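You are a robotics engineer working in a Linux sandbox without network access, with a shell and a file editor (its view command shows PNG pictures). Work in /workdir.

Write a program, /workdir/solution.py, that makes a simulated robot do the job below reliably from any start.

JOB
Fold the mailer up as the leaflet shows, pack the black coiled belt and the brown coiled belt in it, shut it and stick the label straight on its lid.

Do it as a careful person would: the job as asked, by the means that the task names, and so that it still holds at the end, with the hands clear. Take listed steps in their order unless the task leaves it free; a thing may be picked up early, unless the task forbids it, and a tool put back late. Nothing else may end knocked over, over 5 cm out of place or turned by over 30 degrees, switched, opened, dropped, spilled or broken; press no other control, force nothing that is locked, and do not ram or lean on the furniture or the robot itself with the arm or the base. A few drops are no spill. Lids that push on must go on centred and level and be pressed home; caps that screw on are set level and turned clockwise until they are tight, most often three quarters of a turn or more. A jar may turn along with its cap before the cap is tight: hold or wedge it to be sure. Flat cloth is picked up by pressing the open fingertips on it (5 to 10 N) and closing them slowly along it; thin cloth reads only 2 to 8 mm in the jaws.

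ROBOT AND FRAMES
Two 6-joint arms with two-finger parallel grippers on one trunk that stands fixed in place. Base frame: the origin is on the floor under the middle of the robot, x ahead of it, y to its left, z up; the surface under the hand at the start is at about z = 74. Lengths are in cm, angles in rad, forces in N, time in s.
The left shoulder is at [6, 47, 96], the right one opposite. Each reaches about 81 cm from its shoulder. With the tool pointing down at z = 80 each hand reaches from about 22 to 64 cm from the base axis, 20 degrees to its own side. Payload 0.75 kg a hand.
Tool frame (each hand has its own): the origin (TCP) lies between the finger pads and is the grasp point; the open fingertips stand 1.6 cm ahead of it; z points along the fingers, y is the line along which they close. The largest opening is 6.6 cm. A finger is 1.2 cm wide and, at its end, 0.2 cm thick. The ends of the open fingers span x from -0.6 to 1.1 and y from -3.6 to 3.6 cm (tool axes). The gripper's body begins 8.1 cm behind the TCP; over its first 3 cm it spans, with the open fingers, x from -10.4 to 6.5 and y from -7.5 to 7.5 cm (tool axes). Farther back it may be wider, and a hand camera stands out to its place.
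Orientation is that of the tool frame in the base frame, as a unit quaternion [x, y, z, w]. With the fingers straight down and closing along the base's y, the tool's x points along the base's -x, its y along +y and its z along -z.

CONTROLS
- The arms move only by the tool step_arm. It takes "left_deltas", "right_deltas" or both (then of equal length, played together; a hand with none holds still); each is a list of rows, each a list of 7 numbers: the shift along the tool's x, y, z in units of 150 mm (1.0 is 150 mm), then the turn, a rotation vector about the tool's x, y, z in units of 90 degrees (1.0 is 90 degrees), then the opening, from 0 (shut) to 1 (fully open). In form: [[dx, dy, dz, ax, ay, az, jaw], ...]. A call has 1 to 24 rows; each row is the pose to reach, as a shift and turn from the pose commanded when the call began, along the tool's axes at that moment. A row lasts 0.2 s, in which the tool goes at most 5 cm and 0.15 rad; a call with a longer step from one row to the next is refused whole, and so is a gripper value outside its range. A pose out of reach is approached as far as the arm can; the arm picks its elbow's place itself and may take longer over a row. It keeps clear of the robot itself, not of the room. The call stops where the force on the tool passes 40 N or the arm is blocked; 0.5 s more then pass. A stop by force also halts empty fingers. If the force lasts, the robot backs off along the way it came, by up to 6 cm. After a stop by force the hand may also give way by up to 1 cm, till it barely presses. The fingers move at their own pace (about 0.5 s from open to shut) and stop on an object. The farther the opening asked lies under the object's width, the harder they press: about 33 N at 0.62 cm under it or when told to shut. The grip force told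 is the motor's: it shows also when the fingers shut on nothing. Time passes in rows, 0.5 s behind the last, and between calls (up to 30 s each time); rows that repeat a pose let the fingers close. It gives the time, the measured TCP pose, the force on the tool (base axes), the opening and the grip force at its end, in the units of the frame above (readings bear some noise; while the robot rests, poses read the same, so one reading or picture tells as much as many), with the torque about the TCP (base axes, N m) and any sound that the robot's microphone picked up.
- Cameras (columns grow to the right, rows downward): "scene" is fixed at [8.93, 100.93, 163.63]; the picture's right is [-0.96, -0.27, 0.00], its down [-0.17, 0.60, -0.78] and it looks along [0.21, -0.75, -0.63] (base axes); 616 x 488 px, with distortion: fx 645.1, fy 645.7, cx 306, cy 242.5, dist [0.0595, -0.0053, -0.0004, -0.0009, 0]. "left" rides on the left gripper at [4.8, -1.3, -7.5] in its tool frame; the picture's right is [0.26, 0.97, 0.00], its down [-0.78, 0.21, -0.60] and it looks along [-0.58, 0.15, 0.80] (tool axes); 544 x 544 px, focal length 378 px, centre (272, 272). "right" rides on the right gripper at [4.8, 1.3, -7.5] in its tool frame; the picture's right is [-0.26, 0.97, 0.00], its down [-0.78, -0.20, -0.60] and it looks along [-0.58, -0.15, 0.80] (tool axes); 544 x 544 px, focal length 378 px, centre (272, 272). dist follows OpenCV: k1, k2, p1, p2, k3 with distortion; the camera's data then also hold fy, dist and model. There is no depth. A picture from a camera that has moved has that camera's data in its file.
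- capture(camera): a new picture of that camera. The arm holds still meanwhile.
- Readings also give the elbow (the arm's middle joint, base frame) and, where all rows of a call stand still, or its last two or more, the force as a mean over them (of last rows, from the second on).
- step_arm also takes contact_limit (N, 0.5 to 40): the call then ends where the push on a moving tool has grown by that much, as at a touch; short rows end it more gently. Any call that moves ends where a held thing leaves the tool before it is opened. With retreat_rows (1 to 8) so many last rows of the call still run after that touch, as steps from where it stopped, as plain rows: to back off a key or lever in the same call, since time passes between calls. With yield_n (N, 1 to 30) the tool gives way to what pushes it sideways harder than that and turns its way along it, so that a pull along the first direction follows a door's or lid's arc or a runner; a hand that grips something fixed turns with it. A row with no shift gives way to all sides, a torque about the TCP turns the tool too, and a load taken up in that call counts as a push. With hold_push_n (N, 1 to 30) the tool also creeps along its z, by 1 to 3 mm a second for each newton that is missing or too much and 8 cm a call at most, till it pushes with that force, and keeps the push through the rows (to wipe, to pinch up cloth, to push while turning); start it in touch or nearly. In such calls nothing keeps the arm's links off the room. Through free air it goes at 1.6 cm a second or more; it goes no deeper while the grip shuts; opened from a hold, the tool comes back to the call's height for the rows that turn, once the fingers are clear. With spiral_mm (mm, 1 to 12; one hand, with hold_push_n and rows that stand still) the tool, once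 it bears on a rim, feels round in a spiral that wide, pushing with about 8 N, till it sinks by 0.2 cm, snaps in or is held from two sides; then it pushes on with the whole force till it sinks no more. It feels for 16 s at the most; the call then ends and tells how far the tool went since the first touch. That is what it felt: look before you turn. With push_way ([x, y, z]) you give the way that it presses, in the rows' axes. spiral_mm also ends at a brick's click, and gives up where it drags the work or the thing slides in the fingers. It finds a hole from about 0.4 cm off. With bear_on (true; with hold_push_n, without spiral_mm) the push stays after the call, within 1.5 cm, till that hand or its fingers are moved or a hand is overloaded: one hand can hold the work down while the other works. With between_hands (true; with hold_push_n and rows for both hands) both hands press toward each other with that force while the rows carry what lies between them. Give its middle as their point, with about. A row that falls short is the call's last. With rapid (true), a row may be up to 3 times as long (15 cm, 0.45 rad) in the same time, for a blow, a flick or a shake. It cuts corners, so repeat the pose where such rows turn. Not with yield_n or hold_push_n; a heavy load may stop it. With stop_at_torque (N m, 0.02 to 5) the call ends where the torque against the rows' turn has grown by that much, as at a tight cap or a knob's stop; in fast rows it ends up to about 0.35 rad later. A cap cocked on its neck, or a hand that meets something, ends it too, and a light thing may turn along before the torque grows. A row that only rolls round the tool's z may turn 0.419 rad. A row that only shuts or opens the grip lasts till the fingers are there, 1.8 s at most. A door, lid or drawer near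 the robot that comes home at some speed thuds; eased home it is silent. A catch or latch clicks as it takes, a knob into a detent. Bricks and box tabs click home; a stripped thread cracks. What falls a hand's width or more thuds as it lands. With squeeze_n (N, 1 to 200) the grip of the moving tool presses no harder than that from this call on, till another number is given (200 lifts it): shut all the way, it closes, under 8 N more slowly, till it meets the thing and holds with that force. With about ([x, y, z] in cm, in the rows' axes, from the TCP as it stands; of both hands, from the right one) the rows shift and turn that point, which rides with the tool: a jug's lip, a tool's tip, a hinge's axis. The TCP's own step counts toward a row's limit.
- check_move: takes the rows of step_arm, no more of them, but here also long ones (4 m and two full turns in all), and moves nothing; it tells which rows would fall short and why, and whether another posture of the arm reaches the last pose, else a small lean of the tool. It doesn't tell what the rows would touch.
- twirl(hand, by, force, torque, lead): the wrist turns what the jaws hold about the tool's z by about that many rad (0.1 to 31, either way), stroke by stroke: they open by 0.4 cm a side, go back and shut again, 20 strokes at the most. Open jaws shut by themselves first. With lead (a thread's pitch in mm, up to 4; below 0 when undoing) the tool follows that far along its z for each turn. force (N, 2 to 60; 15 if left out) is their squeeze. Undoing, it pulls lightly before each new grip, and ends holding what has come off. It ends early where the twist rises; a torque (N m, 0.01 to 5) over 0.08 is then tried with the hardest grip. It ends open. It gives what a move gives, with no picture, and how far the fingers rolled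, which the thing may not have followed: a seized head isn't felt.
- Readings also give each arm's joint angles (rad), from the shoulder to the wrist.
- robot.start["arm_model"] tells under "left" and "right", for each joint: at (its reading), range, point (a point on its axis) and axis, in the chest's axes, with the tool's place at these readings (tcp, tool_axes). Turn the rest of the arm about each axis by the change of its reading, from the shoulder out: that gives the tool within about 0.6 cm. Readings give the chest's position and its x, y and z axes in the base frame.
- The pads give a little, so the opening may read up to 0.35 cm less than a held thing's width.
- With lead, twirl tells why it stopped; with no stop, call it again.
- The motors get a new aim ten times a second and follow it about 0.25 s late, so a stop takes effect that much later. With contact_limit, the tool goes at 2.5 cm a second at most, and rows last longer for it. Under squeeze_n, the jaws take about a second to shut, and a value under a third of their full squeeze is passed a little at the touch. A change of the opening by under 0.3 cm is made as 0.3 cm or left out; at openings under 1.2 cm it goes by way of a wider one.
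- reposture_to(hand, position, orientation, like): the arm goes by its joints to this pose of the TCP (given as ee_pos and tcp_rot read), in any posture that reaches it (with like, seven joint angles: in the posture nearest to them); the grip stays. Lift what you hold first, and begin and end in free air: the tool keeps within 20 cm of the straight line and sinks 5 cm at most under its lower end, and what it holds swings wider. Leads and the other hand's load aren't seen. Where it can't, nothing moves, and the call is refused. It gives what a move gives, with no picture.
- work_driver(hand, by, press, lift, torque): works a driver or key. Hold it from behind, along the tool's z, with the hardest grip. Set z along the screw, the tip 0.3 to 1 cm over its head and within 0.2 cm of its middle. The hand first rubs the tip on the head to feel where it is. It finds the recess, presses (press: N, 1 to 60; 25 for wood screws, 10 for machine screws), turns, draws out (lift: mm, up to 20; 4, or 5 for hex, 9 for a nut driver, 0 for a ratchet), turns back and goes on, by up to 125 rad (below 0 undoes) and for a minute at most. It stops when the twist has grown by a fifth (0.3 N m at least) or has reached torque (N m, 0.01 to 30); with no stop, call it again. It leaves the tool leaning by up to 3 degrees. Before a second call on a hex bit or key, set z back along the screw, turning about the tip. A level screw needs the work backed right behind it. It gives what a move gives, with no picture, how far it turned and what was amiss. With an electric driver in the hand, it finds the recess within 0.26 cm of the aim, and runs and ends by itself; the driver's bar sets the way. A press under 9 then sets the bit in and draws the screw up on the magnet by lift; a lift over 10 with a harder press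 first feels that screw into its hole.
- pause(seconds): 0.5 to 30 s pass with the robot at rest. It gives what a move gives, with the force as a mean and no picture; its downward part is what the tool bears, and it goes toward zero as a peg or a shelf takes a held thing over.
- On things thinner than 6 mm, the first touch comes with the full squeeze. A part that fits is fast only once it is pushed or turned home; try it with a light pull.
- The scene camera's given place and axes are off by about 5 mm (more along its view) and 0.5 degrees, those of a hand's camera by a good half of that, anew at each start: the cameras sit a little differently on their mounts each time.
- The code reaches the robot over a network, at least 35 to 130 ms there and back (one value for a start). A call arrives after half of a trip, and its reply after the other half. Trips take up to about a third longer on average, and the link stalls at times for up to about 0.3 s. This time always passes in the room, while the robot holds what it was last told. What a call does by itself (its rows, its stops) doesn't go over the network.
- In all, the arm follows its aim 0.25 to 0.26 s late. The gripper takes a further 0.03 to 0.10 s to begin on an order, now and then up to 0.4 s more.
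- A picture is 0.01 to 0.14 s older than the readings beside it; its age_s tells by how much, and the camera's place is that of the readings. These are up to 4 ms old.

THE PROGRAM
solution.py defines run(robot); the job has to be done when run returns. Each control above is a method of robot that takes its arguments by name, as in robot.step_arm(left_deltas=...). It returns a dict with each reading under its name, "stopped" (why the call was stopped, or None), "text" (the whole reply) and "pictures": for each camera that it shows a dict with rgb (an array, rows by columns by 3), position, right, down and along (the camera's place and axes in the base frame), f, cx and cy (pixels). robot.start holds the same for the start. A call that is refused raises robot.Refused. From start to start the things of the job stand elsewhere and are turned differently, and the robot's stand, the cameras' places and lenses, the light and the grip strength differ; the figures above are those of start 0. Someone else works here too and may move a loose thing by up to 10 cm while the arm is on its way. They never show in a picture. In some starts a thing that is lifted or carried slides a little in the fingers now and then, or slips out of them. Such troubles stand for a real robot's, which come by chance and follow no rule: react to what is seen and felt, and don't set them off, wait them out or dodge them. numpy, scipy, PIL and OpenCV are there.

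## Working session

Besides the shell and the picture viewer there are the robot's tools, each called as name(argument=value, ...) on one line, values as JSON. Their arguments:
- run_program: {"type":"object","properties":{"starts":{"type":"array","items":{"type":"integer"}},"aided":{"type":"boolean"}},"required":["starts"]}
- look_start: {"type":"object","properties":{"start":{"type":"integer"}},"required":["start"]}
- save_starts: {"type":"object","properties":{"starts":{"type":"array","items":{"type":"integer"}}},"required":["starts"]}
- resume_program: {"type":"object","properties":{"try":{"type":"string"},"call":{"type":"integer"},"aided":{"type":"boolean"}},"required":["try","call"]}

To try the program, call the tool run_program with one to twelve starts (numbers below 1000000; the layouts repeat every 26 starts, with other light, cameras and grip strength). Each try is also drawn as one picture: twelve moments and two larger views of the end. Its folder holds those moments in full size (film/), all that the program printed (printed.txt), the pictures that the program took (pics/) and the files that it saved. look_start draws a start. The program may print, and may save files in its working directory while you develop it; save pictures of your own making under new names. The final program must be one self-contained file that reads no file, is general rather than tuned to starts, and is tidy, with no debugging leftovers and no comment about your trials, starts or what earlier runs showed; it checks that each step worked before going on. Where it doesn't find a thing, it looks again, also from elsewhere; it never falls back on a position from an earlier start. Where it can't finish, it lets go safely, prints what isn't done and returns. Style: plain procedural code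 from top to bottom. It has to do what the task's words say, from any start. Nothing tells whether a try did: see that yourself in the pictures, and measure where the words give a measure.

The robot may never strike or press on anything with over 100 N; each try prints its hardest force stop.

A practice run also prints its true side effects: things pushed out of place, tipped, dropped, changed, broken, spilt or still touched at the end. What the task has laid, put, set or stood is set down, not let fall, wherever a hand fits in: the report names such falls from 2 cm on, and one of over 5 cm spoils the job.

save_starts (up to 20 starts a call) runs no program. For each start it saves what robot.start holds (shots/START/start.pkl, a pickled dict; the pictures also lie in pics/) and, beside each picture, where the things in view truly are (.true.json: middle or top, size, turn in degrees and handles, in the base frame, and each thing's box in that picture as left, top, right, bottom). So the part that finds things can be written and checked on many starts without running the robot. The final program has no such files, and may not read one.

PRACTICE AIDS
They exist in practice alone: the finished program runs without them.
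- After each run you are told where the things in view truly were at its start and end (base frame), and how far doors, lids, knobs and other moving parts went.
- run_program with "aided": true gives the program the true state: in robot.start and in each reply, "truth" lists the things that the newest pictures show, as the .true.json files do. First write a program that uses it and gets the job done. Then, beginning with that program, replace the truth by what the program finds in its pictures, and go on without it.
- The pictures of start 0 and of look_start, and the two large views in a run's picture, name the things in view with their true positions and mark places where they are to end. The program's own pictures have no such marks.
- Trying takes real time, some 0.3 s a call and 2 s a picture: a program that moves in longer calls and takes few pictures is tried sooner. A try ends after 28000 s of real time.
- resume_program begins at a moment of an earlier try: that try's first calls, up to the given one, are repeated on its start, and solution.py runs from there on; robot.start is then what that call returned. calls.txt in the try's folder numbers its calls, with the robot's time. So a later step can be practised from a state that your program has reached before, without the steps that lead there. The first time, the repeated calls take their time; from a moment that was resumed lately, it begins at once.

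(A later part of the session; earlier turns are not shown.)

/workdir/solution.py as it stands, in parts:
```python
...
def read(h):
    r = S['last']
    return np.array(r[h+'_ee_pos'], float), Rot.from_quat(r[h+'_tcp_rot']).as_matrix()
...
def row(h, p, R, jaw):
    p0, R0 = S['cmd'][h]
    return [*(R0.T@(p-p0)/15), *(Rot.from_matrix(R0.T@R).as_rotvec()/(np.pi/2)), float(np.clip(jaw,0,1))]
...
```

```bash
cd /workdir; mkdir -p src; cat > src/a_core.py <<'EOF'
"""Fold a roll-end mailer, pack two coiled belts in it, shut it and label it.

Lengths are in cm.  The box frame has its origin on the table under the middle of the
mailer's floor, X towards the lid, Y to the left and Z up.
"""
import cv2
import numpy as np
from scipy.ndimage import map_coordinates
from scipy.optimize import least_squares
from scipy.spatial.transform import Rotation

HANDS = ('left', 'right')
SIDE = {'left': 1, 'right': -1}
OTHER = {'left': 'right', 'right': 'left'}
TABLE = 74.0
S = {}


class Trouble(Exception):
    """A step did not work out."""


# ---------------------------------------------------------------- geometry

def unit(v):
    v = np.asarray(v, float)
    return v / np.linalg.norm(v)


def rot(axis, a):
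    c, s = np.cos(a), np.sin(a)
    return np.array([[[1, 0, 0], [0, c, -s], [0, s, c]],
                     [[c, 0, s], [0, 1, 0], [-s, 0, c]],
                     [[c, -s, 0], [s, c, 0], [0, 0, 1]]][axis], float)


def turn(v):
    return cv2.Rodrigues(np.asarray(v, float))[0]


def turn_of(R):
    return Rotation.from_matrix(R).as_rotvec()


def frame(z, y):
    """Tool axes with the fingers along z that close as nearly along y as can be."""
    z = unit(z)
    y = unit(np.asarray(y, float) - z * np.dot(y, z))
    return np.column_stack([np.cross(y, z), y, z])


def wrap(a):
    return (a + np.pi) % (2 * np.pi) - np.pi


def sin(deg):
    return np.sin(np.radians(deg))


def cos(deg):
    return np.cos(np.radians(deg))


DOWN = frame([0, 0, -1], [0, 1, 0])

# ---------------------------------------------------------------- arm model

UPPER, FORE, WRIST, KINK = 30.594, 30.0, 19.97, 0.1974
FRICTION = np.array([0.0008, 0.012, 0.007, 0.0025, 0.0025, 0.0025])
GAP = 6.59
TIP_X, TIP_Z = 0.31, 1.65


def shoulder(h):
    return np.array([6.0, 47.0 * SIDE[h], 96.0])


def forward(h, q):
    """TCP and tool axes at these joint angles."""
    waist = rot(2, q[0])
    fore = waist @ rot(1, q[1] + q[2])
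    R = fore @ rot(2, q[3]) @ rot(1, q[4]) @ rot(2, q[5])
    upper = waist @ rot(1, q[1] + KINK)
    return shoulder(h) + UPPER * upper[:, 2] + FORE * fore[:, 2] + WRIST * R[:, 2], R


def inverse(h, p, R):
    """Joint angles for a pose, elbow up and wrist bent forward."""
    w = p - WRIST * R[:, 2] - shoulder(h)
    d = min(np.linalg.norm(w), UPPER + FORE - 1e-3)
    q0 = np.arctan2(w[1], w[0])
    q1 = (np.arctan2(np.hypot(w[0], w[1]), w[2]) - KINK
          - np.arccos((UPPER ** 2 + d * d - FORE ** 2) / (2 * UPPER * d)))
    q2 = np.pi + KINK - np.arccos((UPPER ** 2 + FORE ** 2 - d * d) / (2 * UPPER * FORE))
    E = (rot(2, q0) @ rot(1, q1 + q2)).T @ R
    return np.array([q0, q1, q2, np.arctan2(E[1, 2], E[0, 2]), np.arccos(np.clip(E[2, 2], -1, 1)),
                     np.arctan2(E[2, 1], -E[2, 0])])


def slack(h, p, R):
    """How far a pose lies inside what the arm does well; below 0 it lies outside."""
    q = inverse(h, p, R)
    reach = np.linalg.norm(p - WRIST * R[:, 2] - shoulder(h))
    return min((59.6 - reach) / 10, 1.15 - q[1], 2.95 - q[2], 2.6 - abs(q[3]), q[4] - 0.15,
               2.1 - q[4], 2.95 - abs(q[5]))


def joint_error(cal, q):
    """True joint angles minus their readings."""
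    e = cal[:6].copy()
    e[1] += cal[12] * (np.sin(q[1] + KINK) - 0.7)
    e[2] += cal[13] * (np.sin(q[1] + q[2]) - 0.9)
    return e


def read_pose(h):
    r = S['reply']
    return np.array(r[h + '_ee_pos'], float), Rotation.from_quat(r[h + '_tcp_rot']).as_matrix()


def read_joints(h):
    return inverse(h, *read_pose(h))


def true_pose(h):
    """Where the hand really is, by the calibrated model."""
    q = read_joints(h)
    return forward(h, q + joint_error(S[h]['cal'], q))


# ---------------------------------------------------------------- moving

def begin(robot):
    S.clear()
    S.update(robot=robot, reply=robot.start, sounds=[])
    for h in HANDS:
        p, R = read_pose(h)
        jaw = min(1.0, robot.start[h + '_finger_gap'] / GAP)
        S[h] = dict(cal=np.zeros(14), sent=(p, R), goal=(p, R, jaw), q=read_joints(h),
                    way=np.zeros(6), shift=np.zeros(3), twist=np.zeros(3))


def command_for(h, p, R):
    """The pose to ask for so that the hand truly gets to (p, R), joint friction included."""
    arm = S[h]
    q = inverse(h, p, R)
    q = q - joint_error(arm['cal'], q - arm['cal'][:6])
    arm['way'] = np.clip(arm['way'] + wrap(q - arm['q']) / 0.0015, -1, 1)
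    arm['q'] = q
    p, R = forward(h, q + FRICTION * arm['way'])
    return p + arm['shift'], turn(arm['twist']) @ R


def resync(h):
    """After a stop the robot aims at where the hand is."""
    arm = S[h]
    arm.update(sent=read_pose(h), q=read_joints(h), way=np.zeros(6), goal=(*true_pose(h), arm['goal'][2]))


def send(paths, **options):
    """Play lists of true poses (p, R, jaw), one a row.  Returns False if they were cut short."""
    count = max(len(path) for path in paths.values())
    commands = {}
    for h, path in paths.items():
        path = path + [path[-1]] * (count - len(path))
        commands[h] = [(*command_for(h, p, R), jaw) for p, R, jaw in path]
        S[h]['goal'] = path[-1]
    for first in range(0, count, 24):
        rows = {}
        for h, poses in commands.items():
            p0, R0 = S[h]['sent']
            chunk = poses[first:first + 24]
            rows[h + '_deltas'] = [[*(R0.T @ (p - p0) / 15), *(turn_of(R0.T @ R) / (np.pi / 2)),
                                    float(np.clip(jaw, 0, 1))] for p, R, jaw in chunk]
            S[h]['sent'] = chunk[-1][:2]
        reply = S['reply'] = S['robot'].step_arm(**rows, **options)
        note(reply)
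        if reply['stopped'] or any('out of reach' in key for key in reply):
            for h in paths:
                resync(h)
            return False
    return True


def between(a, b, t):
    return a[0] + (b[0] - a[0]) * t, a[1] @ turn(turn_of(a[1].T @ b[1]) * t), a[2] + (b[2] - a[2]) * t


def rows_for(a, b, step):
    return max(1, int(np.ceil(max(np.linalg.norm(b[0] - a[0]) / step, abs(b[2] - a[2]) / 0.5,
                                  np.linalg.norm(turn_of(a[1].T @ b[1])) / min(0.11, 0.08 * step)))))


def move(step=3.0, rest=0, options=None, **ways):
    """Lead one hand or both through poses (p, R, jaw), by at most `step` cm a row."""
    ways = {h: way if isinstance(way, list) else [way] for h, way in ways.items()}
    legs = max(len(way) for way in ways.values())
    ways = {h: [S[h]['goal']] + way + [way[-1]] * (legs - len(way)) for h, way in ways.items()}
    paths = {h: [] for h in ways}
    for k in range(legs):
        n = max(rows_for(way[k], way[k + 1], step) for way in ways.values())
        for h, way in ways.items():
            paths[h] += [between(way[k], way[k + 1], (i + 1) / n) for i in range(n)]
    for h, path in paths.items():
        path += [path[-1]] * rest
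        check_path(h, path)
    return send(paths, **(options or {}))


def settle(*hands, within=0.08):
    """In free air, take out what is left between the hands and their goals."""
    for _ in range(4):
        off = {}
        for h in hands:
            arm = S[h]
            p, R = true_pose(h)
            miss, twist = arm['goal'][0] - p, turn_of(arm['goal'][1] @ R.T)
            if np.linalg.norm(miss) > within or np.linalg.norm(twist) > 0.015:
                arm['shift'] = arm['shift'] + 0.85 * miss
                arm['twist'] = arm['twist'] + 0.85 * twist
                off[h] = [arm['goal']]
        if not off:
            return
        send(off)


# ---------------------------------------------------------------- the box frame

def box_axes():
    return rot(2, S['box'][2])


def to_base(point):
    return np.array([*S['box'][:2], TABLE]) + box_axes() @ np.asarray(point, float)


def to_box(point):
    return (np.asarray(point, float) - [*S['box'][:2], TABLE]) @ box_axes()


def tip_in_tool(jaw, finger):
    return np.array([TIP_X, finger * jaw * GAP / 2, TIP_Z])


def at(point, R, jaw=0.0, finger=0):
    """The pose that puts a fingertip (0: the middle of both) at a point; all in the box frame."""
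    R = box_axes() @ R
    return to_base(point) - R @ tip_in_tool(jaw, finger), R, jaw


def tip(h, finger=0):
    """Where a fingertip is now, in the box frame."""
    p, R = true_pose(h)
    return to_box(p + R @ tip_in_tool(S['reply'][h + '_finger_gap'] / GAP, finger))


EOF
cat > src/b_vision.py <<'EOF'
# ---------------------------------------------------------------- cameras

CARD = 0.28
MOUNT = np.array([4.82, -1.28, -7.48]), turn([-0.5436, -0.4184, 1.264])
FINGER_OUTLINES = (np.array([(100, 171.5), (149, 165), (154.8, 166.5), (152.5, 200), (128, 245)]),
                   np.array([(440, 254), (393.5, 225.5), (391, 225.3), (376.5, 253), (385, 303)]))
HALF_OUTLINE = np.array([
    (-9.97, 0), (-10.1, 0.52), (-10.5, 0.92), (-11.0, 1.05), (-11.0, 8.48), (-10.78, 8.5), (-10.63, 10.7),
    (-9.25, 13.05), (-5.9, 13.05), (-5.5, 12.7), (-5.25, 12.7), (-5.25, 14.6), (-4.85, 14.6), (-4.55, 20.8),
    (-0.9, 20.8), (-0.75, 21.15), (0.75, 21.15), (0.9, 20.8), (4.55, 20.8), (4.85, 14.6), (5.25, 14.6),
    (5.25, 12.7), (5.5, 12.7), (5.9, 13.05), (9.25, 13.05), (10.63, 10.7), (10.78, 8.5), (11.25, 7.75),
    (11.65, 9.2), (12.25, 10.1), (13.0, 10.9), (14.1, 11.75), (15.4, 12.55), (18.4, 12.55), (20.05, 7.75),
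    (20.85, 7.75), (20.85, 7.2), (24.2, 7.2), (25.0, 7.0), (25.6, 6.55), (26.0, 5.9), (26.1, 5.3), (26.1, 0)])
OUTLINE = np.vstack([HALF_OUTLINE, (HALF_OUTLINE * [1, -1])[-2:0:-1]])


def mount(h, cal):
    """Place and axes of a hand's camera in its tool frame."""
    c, R = MOUNT
    if h == 'right':
        c, R = c * [1, -1, 1], np.diag([1, -1, 1]) @ R @ np.diag([-1, 1, 1])
    return c + cal[6:9], turn(cal[9:12]) @ R


def place_camera(view, cal):
    """Set a hand picture's camera from its joint readings and a calibration."""
    p, R = forward(view['name'], view['q'] + joint_error(cal, view['q']))
    c, axes = mount(view['name'], cal)
    view['place'], view['axes'] = p + R @ c, R @ axes


def look(name):
    """A new picture with its camera, a grey image and a measure of how card-coloured it is."""
    reply = S['robot'].capture(camera=name)
    pic = reply['pictures'][name]
    rgb = cv2.GaussianBlur(pic['rgb'].astype(np.float32), (0, 0), 0.8)
    view = dict(name=name, rgb=rgb, grey=rgb.mean(2), warm=rgb[..., 0] - rgb[..., 2],
                f=np.array([pic['f'], pic.get('fy', pic['f'])]), centre=np.array([pic['cx'], pic['cy']]) - 0.5,
                dist=pic.get('dist'), place=np.array(pic['position']),
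                axes=np.column_stack([pic['right'], pic['down'], pic['along']]))
    if name in HANDS:
        view['q'] = read_joints(name)
        view['jaw'] = S['reply'][name + '_finger_gap'] / GAP
        place_camera(view, S[name]['cal'])
    keep(view, reply)
    return view


def project(view, points):
    Q = (points - view['place']) @ view['axes']
    xy = Q[..., :2] / np.maximum(Q[..., 2:], 1e-3)
    if view['dist'] is not None:
        k1, k2, p1, p2, k3 = view['dist']
        xy = np.clip(xy, -1.5, 1.5)
        x, y = xy[..., 0], xy[..., 1]
        r2 = x * x + y * y
        g = 1 + r2 * (k1 + r2 * (k2 + r2 * k3))
        xy = np.stack([x * g + 2 * p1 * x * y + p2 * (r2 + 2 * x * x),
                       y * g + p1 * (r2 + 2 * y * y) + 2 * p2 * x * y], -1)
    return view['centre'] + view['f'] * xy


def sample(image, uv, order=1):
    return map_coordinates(image, [uv[..., 1], uv[..., 0]], order=order, mode='constant')


def placed(points, box):
    return points @ rot(2, box[2]).T + [box[0], box[1], TABLE]


def along_outline(polygon, step, shortest):
    """Points along a clockwise polygon with their outward normals."""
    points, normals = [], []
    for a, b in zip(polygon, np.roll(polygon, -1, 0)):
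        length = np.linalg.norm(b - a)
        if length >= shortest:
            d = (b - a) / length
            n = max(1, int((length - 0.3) / step))
            for t in (np.arange(n) + 0.5) / n:
                points.append([*(a + d * (0.15 + t * (length - 0.3))), CARD])
                normals.append([-d[1], d[0], 0])
    return np.array(points), np.array(normals)


RIM, RIM_OUT = along_outline(OUTLINE, 0.35, 0.9)


def find_edges(view, points, outward, reach):
    """Near each model point, where the card's colour ends: usable ones, pixels, pixel normals."""
    u = project(view, points)
    t = project(view, points + 0.05 * np.cross([0, 0, 1], outward)) - u
    n = np.column_stack([t[:, 1], -t[:, 0]]) / (np.linalg.norm(t, axis=1, keepdims=True) + 1e-9)
    n *= np.sign(((project(view, points + 0.05 * outward) - u) * n).sum(1))[:, None]
    s = np.arange(-reach - 1.5, reach + 1.6, 0.5)
    profile = sample(view['warm'], u[:, None] + s[None, :, None] * n[:, None])
    drop, s = profile[:, :-6] - profile[:, 6:], s[3:-3]
    k = np.clip((drop * (1 - 0.3 * (s / reach) ** 2)).argmax(1), 1, len(s) - 2)
    a, b, c = (drop[np.arange(len(k)), k + d] for d in (-1, 0, 1))
    edge = u + (s[k] + 0.25 * np.clip((a - c) / np.minimum(a - 2 * b + c, -1e-6), -1, 1))[:, None] * n
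    inside = sample(view['grey'], edge - 4 * n)
    good = ((b > 0.09 * inside) & (inside > 25) & (sample(view['grey'], edge + 9 * n) > 0.5 * inside)
            & ((points - view['place']) @ view['axes'][:, 2] > 3))
    return good, edge, n


def match_blank(view, box):
    """Match the flat blank's outline in one picture whose camera may be some degrees off."""
    view = dict(view)
    points, outward = placed(RIM, box), RIM_OUT @ rot(2, box[2]).T
    share = view['warm'] / (view['grey'] + 20)
    card = (share > 0.17).astype(np.float32)
    bare = ((share < 0.12) & (view['grey'] > 50)).astype(np.float32)
    axes, best = view['axes'], (-1, None)
    for a in np.radians(np.arange(-8, 8.1)):
        for b in np.radians(np.arange(-8, 8.1)):
            view['axes'] = axes @ turn([a, b, 0])
            score = (sample(card, project(view, points - 0.6 * outward), 0)
                     * sample(bare, project(view, points + 0.6 * outward), 0)).sum()
            best = max(best, (score, view['axes']), key=lambda x: x[0])
    view['axes'] = best[1]
    for reach in (30, 22, 15, 10, 6, 4, 3):
        good, edge, n = find_edges(view, points, outward, reach)
        if good.sum() < 30:
            return None
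        axes, place = view['axes'], view['place']

        def misfit(v):
            view['axes'], view['place'] = axes @ turn(v[:3]), place + v[3:]
            return np.r_[((project(view, points[good]) - edge[good]) * n[good]).sum(1), v[3:] * reach / 12]
        left = misfit(least_squares(misfit, np.zeros(6), loss='cauchy', f_scale=reach / 5).x)[:-3]
    close = np.flatnonzero(good)[abs(left) < 1.5]
    if len(close) < 50 or len(close) < 0.7 * good.sum():
        return None
    return RIM[close], edge[close], n[close]


def find_fingertips(h, views):
    """The pixels of the two open fingertips, from pictures with different backgrounds."""
    grey = np.minimum(np.mean([v['grey'] for v in views], 0), 110)
    if h == 'right':
        grey = grey[:, ::-1]
    found = []
    for sign, outline in zip((1, -1), FINGER_OUTLINES):
        points, normals = [], []
        for a, b in zip(outline[:-1], outline[1:]):
            length = np.linalg.norm(b - a)
            if length > 10:
                d = (b - a) / length
                points += [a + d * t for t in np.linspace(3, length - 3, 12)]
                normals += [sign * np.array([d[1], -d[0]])] * 12
        shift = np.zeros(2)
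        for span in (np.arange(-40, 41.0), np.arange(-1, 1.01, 0.1)):
            shifts = shift + np.stack(np.meshgrid(span, span), -1).reshape(-1, 2)
            uv, n = shifts[:, None] + np.array(points), 1.2 * np.array(normals)
            contrast = (sample(grey, uv + n) - sample(grey, uv - n)).reshape(len(shifts), 3, -1).mean(2)
            shift = shifts[np.sqrt(np.maximum(contrast, 0)).sum(1).argmax()]
        found.append(outline[2:4].mean(0) + shift)
    if h == 'right':
        found = [[grey.shape[1] - 1 - u, v] for u, v in found[::-1]]
    return np.array(found)


def fit_arms(views):
    """Joint offsets and camera mounts of both arms, and the blank's place, from its outline."""
    tips = {h: find_fingertips(h, [v for v in views if v['name'] == h]) for h in HANDS}
    views = [v for v in views if v['match'] is not None]
    spread = np.r_[[0.03] * 6, [0.3] * 3, [0.006] * 3, [0.008] * 2]
    scale = np.r_[spread, spread, 2, 2, 0.1]
    start = np.r_[np.zeros(28), S['box']]
    start[[13, 27]] = 0.01

    def misfit(v):
        cal = {'left': v[:14], 'right': v[14:28]}
        parts = [(v - start) / scale]
        for view in views:
            place_camera(view, cal[view['name']])
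            points, edge, n = view['match']
            parts.append(((project(view, placed(points, v[28:])) - edge) * n).sum(1) / 3)
        for h in HANDS:
            place, axes = mount(h, cal[h])
            ends = np.array([[TIP_X, -3.28, TIP_Z], [TIP_X, 3.28, TIP_Z]])
            parts.append((project({**views[0], 'place': place, 'axes': axes}, ends) - tips[h]).ravel() / 0.7)
        return np.concatenate(parts)
    fit = least_squares(misfit, start, x_scale=scale, loss='soft_l1')
    S['left']['cal'], S['right']['cal'], S['box'] = fit.x[:14], fit.x[14:28], fit.x[28:]
    return 3 * np.median(abs(misfit(fit.x)[31:]))


EOF
cat > src/z_dev.py <<'EOF'
import pickle, time
np.set_printoptions(precision=2, suppress=True, linewidth=160)
LOG = []
def keep(view, reply):
    LOG.append(dict(name=view['name'], rgb=reply['pictures'][view['name']]['rgb'], view={k: v for k, v in view.items() if k not in ('rgb', 'grey', 'warm')},
                    truth=reply.get('truth'), box=np.array(S.get('box', [0, 0, 0])), tag=S.get('tag'), t=S['reply']['time_s'], hands={h: (*true_pose(h), S['reply'][h+'_finger_gap']/GAP) for h in HANDS}))
    if reply.get('truth'): S['truth'] = reply['truth']
def note(reply):
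    S['calls'] = S.get('calls', 0) + 1
    if reply.get('truth'): S['truth'] = reply['truth']
    for k in reply:
        if k not in S['robot'].start and not any(w in k for w in ('mean force', 'joints allow', 'truth', 'stops so far')): print('  !! t=%.0f' % reply['time_s'], S.get('tag'), k, ':', reply[k])
def check_path(h, path):
    s = [slack(h, p, R) for p, R, j in path]
    if min(s) < 0:
        p, R, j = path[int(np.argmin(s))]; print('  !! SLACK', S.get('tag'), h, round(min(s), 2), p, inverse(h, p, R))
def T():
    return {t['name']: t for t in S.get('truth') or S['robot'].start.get('truth') or []}
def true_box():
    m = T()['mailer']; return np.array([*m['centre'][:2], np.radians(m['yaw'] + 90)])
def angles(tag='', cams=('scene',)):
    if not S['robot'].start.get('truth'): return
    seen = {}
    for c in cams:
        look(c); seen.update(T())
    m = seen.get('mailer')
    sh = lambda n: ''.join(w[0] for w in n.split()[1:]) if n != 'mailer lid' else 'lid'
    print(tag, 't=%.0f' % S['reply']['time_s'], '(%.1f %.1f %.1f y%d t%d)' % (*to_box(m['centre']), m['yaw'] + 90 - np.degrees(S['box'][2]), m['tilt']) if m else '',
          ' '.join('%s=%.0f' % (sh(n), t['now']) for n, t in sorted(seen.items()) if 'now' in t and abs(t['now']) > 0.9))
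def force(h):
    return box_axes().T @ np.array(S['reply'][h + '_contact_force'])
def save_state(name):
    pickle.dump({k: v for k, v in S.items() if k not in ('robot', 'reply')}, open(name + '.pkl', 'wb'))
    print('STATE', name, 'at time', S['reply']['time_s'])
def load_state(path):
    S.update(pickle.load(open(path, 'rb')))
def dump():
    pickle.dump(LOG, open('log.pkl', 'wb'))
EOF
cat > src/c_setup.py <<'EOF'
# ---------------------------------------------------------------- getting ready

def park_pose(h):
    return np.array([27.0, 36.0 * SIDE[h], 101.0]), DOWN, 1.0


def viewing_pose(h, target, distance, lean, roll):
    """A pose whose camera looks at a point, the fingers leaning by (x, y) and rolled."""
    R = frame([lean[0], lean[1], -1], [-sin(roll), cos(roll), 0])
    return target - R @ (np.array([4.8, 0, -7.5]) + distance * unit([-0.42, 0, 0.9])), R, 1.0


def calibration_poses(h):
    """Some well spread poses from which the hand sees much of the blank's outline."""
    rng = np.random.default_rng(0)
    poses = []
    while len(poses) < 250:
        target = to_base([rng.uniform(-3, 16), rng.uniform(-11, 11), 0])
        pose = viewing_pose(h, target, rng.uniform(20, 32), rng.uniform(-0.7, 0.7, 2), rng.uniform(-100, 100))
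        p, R, _ = pose
        if (slack(h, p, R) > 0.15 and abs(inverse(h, p, R)[3]) < 1.3 and 86 < p[2] < 98 and 27 < p[0] < 50
                and (p - 20 * R[:, 2])[0] > 26):
            poses.append(pose)
    joints = np.array([inverse(h, p, R) for p, R, _ in poses]) * [2, 2, 1.5, 1, 1, 0.6]
    chosen = [int(np.argmin(np.linalg.norm(joints - joints.mean(0), axis=1)))]
    while len(chosen) < 7:
        chosen.append(int(np.argmax(np.linalg.norm(joints[:, None] - joints[chosen], axis=2).min(1))))
    return [poses[i] for i in sorted(chosen, key=lambda i: joints[i, 5])]


def calibrate():
    views = []
    for h in HANDS:
        for pose in calibration_poses(h):
            move(step=4, **{h: pose})
            views.append(look(h))
            views[-1]['match'] = match_blank(views[-1], S['box'])
        move(step=4, **{h: park_pose(h)})
    misfit = fit_arms(views)
    print('calibrated', misfit, [0 if v['match'] is None else len(v['match'][0]) for v in views], S['box'])
    for h in HANDS:
        S[h]['goal'] = (*forward(h, S[h]['q'] + joint_error(S[h]['cal'], S[h]['q'])), 1.0)
        print(h, np.degrees(S[h]['cal'][:6]), S[h]['cal'][6:9], np.degrees(S[h]['cal'][9:]))


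EOF
cat > build.sh <<'EOF'
#!/bin/bash
cd /workdir; cat src/[a-y]_*.py src/z_dev.py $1 > solution.py; python3 -c "import ast;ast.parse(open('/workdir/solution.py').read())"
EOF
chmod +x build.sh
cat > dev/e1.py <<'EOF'
def run(robot):
    begin(robot)
    S['box']=true_box()+[0.5,-0.5,0.02]
    move(step=4,left=park_pose('left'),right=park_pose('right'))
    calibrate()
    save_state('cal')
    print(true_box())
    # touch tests on the bare table
    for h,pt,R in [('left',[0,24,0],frame([0,-1,-1],[0,1,-1])),('left',[16,17,0],frame([0.3,-0.3,-1],[0,1,0])),('right',[-2,-23,0],frame([0,0.3,-1],[0,1,0])),('right',[0,-3,CARD],frame([0.2,0.5,-1],[0,1,0]))]:
        pt=np.array(pt,float)
        move(**{h:[at(pt+[0,0,12],R),at(pt+[0,0,1.5],R)]}); print(h,'arrive',tip(h)-pt); settle(h); print('   settled',tip(h)-pt,S[h]['shift'])
        for z in [0.6,0.3,0.1,0,-0.1,-0.3,-0.6,-0.9]:
            move(step=0.4,**{h:at(pt+[0,0,z],R)}); print('   ',z,tip(h)-pt,force(h))
        move(**{h:at(pt+[0,0,12],R)}); print('   up',tip(h)-pt)
        move(**{h:park_pose(h)})
    dump()
EOF
./build.sh dev/e1.py
```

```text
(no output)
```

run_program(starts=[20], aided=true)

```text
start 20: the program crashed; ended at 106 s after 75 calls; force stops 8, the hardest at 51 N; side effects: pk label feed is still touched; pk label is still touched; picture: runs/011_start20/film.png
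truly, at the start (base frame, cm): mailer middle [33.8, 1.6, 74.1], turned -84.0 degrees; coiled belt middle [61.7, 25.5, 74.9], turned -159.0 degrees; mailer inside top [34.2, 1.7, 74.3], turned -84.0 degrees; coiled belt middle [31.9, 36.9, 74.9], turned 130.0 degrees; label middle [37.5, -29.2, 81.5], turned -101.0 degrees; mailer left inner wall middle [32.0, 19.8, 74.1], turned to -0.0 degrees (shut 90.0, open 0.0); mailer left wall top middle [32.3, 16.6, 74.1], turned to -0.0 degrees (shut 90.0, open 0.0); mailer left back ear middle [40.7, 13.1, 74.1], turned to 0.0 degrees (shut 90.0, open 0.0); mailer left outer wall middle [32.6, 13.4, 74.1], turned to -0.0 degrees (shut 90.0, open 0.0); coiled belt middle [48.4, 30.8, 74.9], turned -130.0 degrees; mailer left lid wing middle [48.8, 13.0, 74.1], turned to 0.0 degrees (shut 90.0, open 0.0); mailer right front ear middle [26.9, -9.9, 74.1], turned to -0.0 degrees (shut 90.0, open 0.0); mailer left front ear middle [24.8, 11.5, 74.1], turned to -0.0 degrees (shut 90.0, open 0.0); mailer right outer wall middle [35.0, -10.1, 74.1], turned to -0.0 degrees (shut 90.0, open 0.0); mailer right wall top middle [35.3, -13.4, 74.1], turned to -0.0 degrees (shut 90.0, open 0.0); mailer front wall middle [25.8, 0.8, 74.1], turned to 0.0 degrees (shut 90.0, open 0.0)
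truly, at the end (base frame, cm): mailer middle [33.8, 1.6, 74.1], turned -84.0 degrees; coiled belt middle [61.7, 25.5, 74.9], turned -159.0 degrees; mailer inside top [34.2, 1.7, 74.3], turned -84.0 degrees; coiled belt middle [31.9, 36.9, 74.9], turned 130.0 degrees; label middle [38.3, -29.8, 81.5], turned -102.0 degrees; mailer right inner wall middle [35.6, -16.6, 74.1], turned to -0.0 degrees (shut 90.0, open 0.0); mailer right wall top middle [35.3, -13.4, 74.1], turned to -0.0 degrees (shut 90.0, open 0.0); mailer right outer wall middle [35.0, -10.1, 74.1], turned to -0.0 degrees (shut 90.0, open 0.0); label feeder middle [42.5, -30.7, 77.7], turned -102.0 degrees; mailer right front ear middle [26.9, -9.9, 74.1], turned to -0.0 degrees (shut 90.0, open 0.0); mailer right back ear middle [42.8, -8.3, 74.1], turned to 0.0 degrees (shut 90.0, open 0.0); mailer right lid wing middle [50.8, -6.6, 74.1], turned to 0.0 degrees (shut 90.0, open 0.0); mailer front wall middle [25.8, 0.8, 74.1], turned to 0.0 degrees (shut 90.0, open 0.0); mailer back wall middle [41.9, 2.4, 74.1], turned to -0.0 degrees (shut 90.0, open 0.0); mailer lid middle [49.8, 3.2, 74.1], turned to -0.0 degrees (shut 90.0, open 0.0); mailer left inner wall middle [32.0, 19.8, 74.1], turned to -0.0 degrees (shut 90.0, open 0.0)
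truly, parts that move: mailer left inner wall turns from 90 (shut) to 0 (open) degrees: -0 at the start, -0 to -0 on the way, -0 at the end; mailer left wall top turns from 90 (shut) to 0 (open) degrees: -0 at the start, -0 to -0 on the way, -0 at the end; mailer left back ear turns from 90 (shut) to 0 (open) degrees: 0 at the start, 0 to 0 on the way, 0 at the end; mailer left outer wall turns from 90 (shut) to 0 (open) degrees: -0 at the start, -0 to -0 on the way, -0 at the end; mailer left lid wing turns from 90 (shut) to 0 (open) degrees: 0 at the start, 0 to 0 on the way, 0 at the end; mailer right front ear turns from 90 (shut) to 0 (open) degrees: -0 at the start, -0 to -0 on the way, -0 at the end; mailer left front ear turns from 90 (shut) to 0 (open) degrees: -0 at the start, -0 to -0 on the way, -0 at the end; mailer right outer wall turns from 90 (shut) to 0 (open) degrees: -0 at the start, -0 to -0 on the way, -0 at the end
 0.04 1.1 ] [-0.39  0.14  2.  ]
  !! t=70 None stopped in row 5 (left hand) : the force on the tool passed its limit at 50 N (the readings are from after the stop); the commanded pose is now the measured one
    -0.9 [0.5  0.03 1.1 ] [-0.77  0.38  1.8 ]
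   up [-0.62  0.4  12.  ]
left arrive [-0.87  0.74  0.93]
   settled [ 0.23 -0.17  1.62] [ 0.95 -0.36  0.81]
    0.6 [ 0.19 -0.15  0.82] [-2.02  2.    2.4 ]
    0.3 [ 0.17 -0.11  0.48] [-3.73  2.97  3.7 ]
    0.1 [ 0.26 -0.19  0.48] [-7.75  6.07  7.4 ]
    0 [ 0.31 -0.23  0.47] [-8.42  5.43  8.8 ]
    -0.1 [ 0.33 -0.25  0.47] [-6.56  5.96  8.4 ]
    -0.3 [ 0.47 -0.34  0.48] [-7.9   5.58 11.6 ]
    -0.6 [ 0.62 -0.44  0.48] [-13.11   9.9   18.3 ]
    -0.9 [ 0.67 -0.48  0.47] [-15.12  12.    21.9 ]
   up [ 0.59 -0.42 11.97]
right arrive [-0.72  0.8   1.25]
   settled [-0.22 -0.18  1.14] [ 2.1  -1.58  1.07]
    0.6 [ 0.03 -0.04  1.2 ] [-8.64  5.25  7.2 ]
    0.3 [ 0.04 -0.04  1.19] [-12.7    2.73  13.7 ]
    0.1 [ 0.06 -0.04  1.19] [-16.23   1.56  20.9 ]
    0 [ 0.08 -0.04  1.18] [-19.27  -0.86  28.4 ]
    -0.1 [ 0.11 -0.03  1.18] [-20.4   -1.15  30.8 ]
  !! t=104 None stopped in row 1 (right hand) : the force on the tool passed its limit at 41 N (the readings are from after the stop); the commanded pose is now the measured one
    -0.3 [0.14 0.37 1.26] [-2.03  0.8   0.4 ]
    -0.6 [0.46 0.2  1.18] [-21.67   1.38  32.1 ]
  !! t=106 None stopped in row 1 (right hand) : the force on the tool passed its limit at 44 N (the readings are from after the stop); the commanded pose is now the measured one
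    -0.9 [0.39 0.2  1.21] [-2.54 -1.36  4.9 ]
Traceback (most recent call last):
  File "solution.py", line 541, in run
    move(**{h:at(pt+[0,0,12],R)}); print('   up',tip(h)-pt)
    ~~~~^^^^^^^^^^^^^^^^^^^^^^^^^
  File "solution.py", line 207, in move
    return send(paths, **(options or {}))
  File "solution.py", line 176, in send
    reply = S['reply'] = S['robot'].step_arm(**rows, **options)
                         ~~~~~~~~~~~~~~~~~~~^^^^^^^^^^^^^^^^^^^
Refused: row 1 steps farther than a row can; nothing moved
```

```bash
cd /workdir && ls && cat build.sh && wc -l src/*.py && cat src/a_core.py
```

```text
build.sh
dev
pics
runs
shots
solution.py
src
start0
tmp
#!/bin/bash
cd /workdir; cat src/[a-y]_*.py src/z_dev.py $1 > solution.py; python3 -c "import ast;ast.parse(open('/workdir/solution.py').read())"
  256 src/a_core.py
  188 src/b_vision.py
   45 src/c_setup.py
   38 src/z_dev.py
  527 total
"""Fold a roll-end mailer, pack two coiled belts in it, shut it and label it.

Lengths are in cm.  The box frame has its origin on the table under the middle of the
mailer's floor, X towards the lid, Y to the left and Z up.
"""
import cv2
import numpy as np
from scipy.ndimage import map_coordinates
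from scipy.optimize import least_squares
from scipy.spatial.transform import Rotation

HANDS = ('left', 'right')
SIDE = {'left': 1, 'right': -1}
OTHER = {'left': 'right', 'right': 'left'}
TABLE = 74.0
S = {}


class Trouble(Exception):
    """A step did not work out."""


# ---------------------------------------------------------------- geometry

def unit(v):
    v = np.asarray(v, float)
    return v / np.linalg.norm(v)


def rot(axis, a):
    c, s = np.cos(a), np.sin(a)
    return np.array([[[1, 0, 0], [0, c, -s], [0, s, c]],
                     [[c, 0, s], [0, 1, 0], [-s, 0, c]],
                     [[c, -s, 0], [s, c, 0], [0, 0, 1]]][axis], float)


def turn(v):
    return cv2.Rodrigues(np.asarray(v, float))[0]


def turn_of(R):
    return Rotation.from_matrix(R).as_rotvec()


def frame(z, y):
    """Tool axes with the fingers along z that close as nearly along y as can be."""
    z = unit(z)
    y = unit(np.asarray(y, float) - z * np.dot(y, z))
    return np.column_stack([np.cross(y, z), y, z])


def wrap(a):
    return (a + np.pi) % (2 * np.pi) - np.pi


def sin(deg):
    return np.sin(np.radians(deg))


def cos(deg):
    return np.cos(np.radians(deg))


DOWN = frame([0, 0, -1], [0, 1, 0])

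# ---------------------------------------------------------------- arm model

UPPER, FORE, WRIST, KINK = 30.594, 30.0, 19.97, 0.1974
FRICTION = np.array([0.0008, 0.012, 0.007, 0.0025, 0.0025, 0.0025])
GAP = 6.59
TIP_X, TIP_Z = 0.31, 1.65


def shoulder(h):
    return np.array([6.0, 47.0 * SIDE[h], 96.0])


def forward(h, q):
    """TCP and tool axes at these joint angles."""
    waist = rot(2, q[0])
    fore = waist @ rot(1, q[1] + q[2])
    R = fore @ rot(2, q[3]) @ rot(1, q[4]) @ rot(2, q[5])
    upper = waist @ rot(1, q[1] + KINK)
    return shoulder(h) + UPPER * upper[:, 2] + FORE * fore[:, 2] + WRIST * R[:, 2], R


def inverse(h, p, R):
    """Joint angles for a pose, elbow up and wrist bent forward."""
    w = p - WRIST * R[:, 2] - shoulder(h)
    d = min(np.linalg.norm(w), UPPER + FORE - 1e-3)
    q0 = np.arctan2(w[1], w[0])
    q1 = (np.arctan2(np.hypot(w[0], w[1]), w[2]) - KINK
          - np.arccos((UPPER ** 2 + d * d - FORE ** 2) / (2 * UPPER * d)))
    q2 = np.pi + KINK - np.arccos((UPPER ** 2 + FORE ** 2 - d * d) / (2 * UPPER * FORE))
    E = (rot(2, q0) @ rot(1, q1 + q2)).T @ R
    return np.array([q0, q1, q2, np.arctan2(E[1, 2], E[0, 2]), np.arccos(np.clip(E[2, 2], -1, 1)),
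                     np.arctan2(E[2, 1], -E[2, 0])])


def slack(h, p, R):
    """How far a pose lies inside what the arm does well; below 0 it lies outside."""
    q = inverse(h, p, R)
    reach = np.linalg.norm(p - WRIST * R[:, 2] - shoulder(h))
    return min((59.6 - reach) / 10, 1.15 - q[1], 2.95 - q[2], 2.6 - abs(q[3]), q[4] - 0.15,
               2.1 - q[4], 2.95 - abs(q[5]))


def joint_error(cal, q):
    """True joint angles minus their readings."""
    e = cal[:6].copy()
    e[1] += cal[12] * (np.sin(q[1] + KINK) - 0.7)
    e[2] += cal[13] * (np.sin(q[1] + q[2]) - 0.9)
    return e


def read_pose(h):
    r = S['reply']
    return np.array(r[h + '_ee_pos'], float), Rotation.from_quat(r[h + '_tcp_rot']).as_matrix()


def read_joints(h):
    return inverse(h, *read_pose(h))


def true_pose(h):
    """Where the hand really is, by the calibrated model."""
    q = read_joints(h)
    return forward(h, q + joint_error(S[h]['cal'], q))


# ---------------------------------------------------------------- moving

def begin(robot):
    S.clear()
    S.update(robot=robot, reply=robot.start, sounds=[])
    for h in HANDS:
        p, R = read_pose(h)
        jaw = min(1.0, robot.start[h + '_finger_gap'] / GAP)
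        S[h] = dict(cal=np.zeros(14), sent=(p, R), goal=(p, R, jaw), q=read_joints(h),
                    way=np.zeros(6), shift=np.zeros(3), twist=np.zeros(3))


def command_for(h, p, R):
    """The pose to ask for so that the hand truly gets to (p, R), joint friction included."""
    arm = S[h]
    q = inverse(h, p, R)
    q = q - joint_error(arm['cal'], q - arm['cal'][:6])
    arm['way'] = np.clip(arm['way'] + wrap(q - arm['q']) / 0.0015, -1, 1)
    arm['q'] = q
    p, R = forward(h, q + FRICTION * arm['way'])
    return p + arm['shift'], turn(arm['twist']) @ R


def resync(h):
    """After a stop the robot aims at where the hand is."""
    arm = S[h]
    arm.update(sent=read_pose(h), q=read_joints(h), way=np.zeros(6), goal=(*true_pose(h), arm['goal'][2]))


def send(paths, **options):
    """Play lists of true poses (p, R, jaw), one a row.  Returns False if they were cut short."""
    count = max(len(path) for path in paths.values())
    commands = {}
    for h, path in paths.items():
        path = path + [path[-1]] * (count - len(path))
        commands[h] = [(*command_for(h, p, R), jaw) for p, R, jaw in path]
        S[h]['goal'] = path[-1]
    for first in range(0, count, 24):
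        rows = {}
        for h, poses in commands.items():
            p0, R0 = S[h]['sent']
            chunk = poses[first:first + 24]
            rows[h + '_deltas'] = [[*(R0.T @ (p - p0) / 15), *(turn_of(R0.T @ R) / (np.pi / 2)),
                                    float(np.clip(jaw, 0, 1))] for p, R, jaw in chunk]
            S[h]['sent'] = chunk[-1][:2]
        reply = S['reply'] = S['robot'].step_arm(**rows, **options)
        note(reply)
        if reply['stopped'] or any('out of reach' in key for key in reply):
            for h in paths:
                resync(h)
            return False
    return True


def between(a, b, t):
    return a[0] + (b[0] - a[0]) * t, a[1] @ turn(turn_of(a[1].T @ b[1]) * t), a[2] + (b[2] - a[2]) * t


def rows_for(a, b, step):
    return max(1, int(np.ceil(max(np.linalg.norm(b[0] - a[0]) / step, abs(b[2] - a[2]) / 0.5,
                                  np.linalg.norm(turn_of(a[1].T @ b[1])) / min(0.11, 0.08 * step)))))


def move(step=3.0, rest=0, options=None, **ways):
    """Lead one hand or both through poses (p, R, jaw), by at most `step` cm a row."""
    ways = {h: way if isinstance(way, list) else [way] for h, way in ways.items()}
    legs = max(len(way) for way in ways.values())
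    ways = {h: [S[h]['goal']] + way + [way[-1]] * (legs - len(way)) for h, way in ways.items()}
    paths = {h: [] for h in ways}
    for k in range(legs):
        n = max(rows_for(way[k], way[k + 1], step) for way in ways.values())
        for h, way in ways.items():
            paths[h] += [between(way[k], way[k + 1], (i + 1) / n) for i in range(n)]
    for h, path in paths.items():
        path += [path[-1]] * rest
        check_path(h, path)
    return send(paths, **(options or {}))


def settle(*hands, within=0.08):
    """In free air, take out what is left between the hands and their goals."""
    for _ in range(4):
        off = {}
        for h in hands:
            arm = S[h]
            p, R = true_pose(h)
            miss, twist = arm['goal'][0] - p, turn_of(arm['goal'][1] @ R.T)
            if np.linalg.norm(miss) > within or np.linalg.norm(twist) > 0.015:
                arm['shift'] = arm['shift'] + 0.85 * miss
                arm['twist'] = arm['twist'] + 0.85 * twist
                off[h] = [arm['goal']]
        if not off:
            return
        send(off)


# ---------------------------------------------------------------- the box frame

def box_axes():
    return rot(2, S['box'][2])


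def to_base(point):
    return np.array([*S['box'][:2], TABLE]) + box_axes() @ np.asarray(point, float)


def to_box(point):
    return (np.asarray(point, float) - [*S['box'][:2], TABLE]) @ box_axes()


def tip_in_tool(jaw, finger):
    return np.array([TIP_X, finger * jaw * GAP / 2, TIP_Z])


def at(point, R, jaw=0.0, finger=0):
    """The pose that puts a fingertip (0: the middle of both) at a point; all in the box frame."""
    R = box_axes() @ R
    return to_base(point) - R @ tip_in_tool(jaw, finger), R, jaw


def tip(h, finger=0):
    """Where a fingertip is now, in the box frame."""
    p, R = true_pose(h)
    return to_box(p + R @ tip_in_tool(S['reply'][h + '_finger_gap'] / GAP, finger))
```

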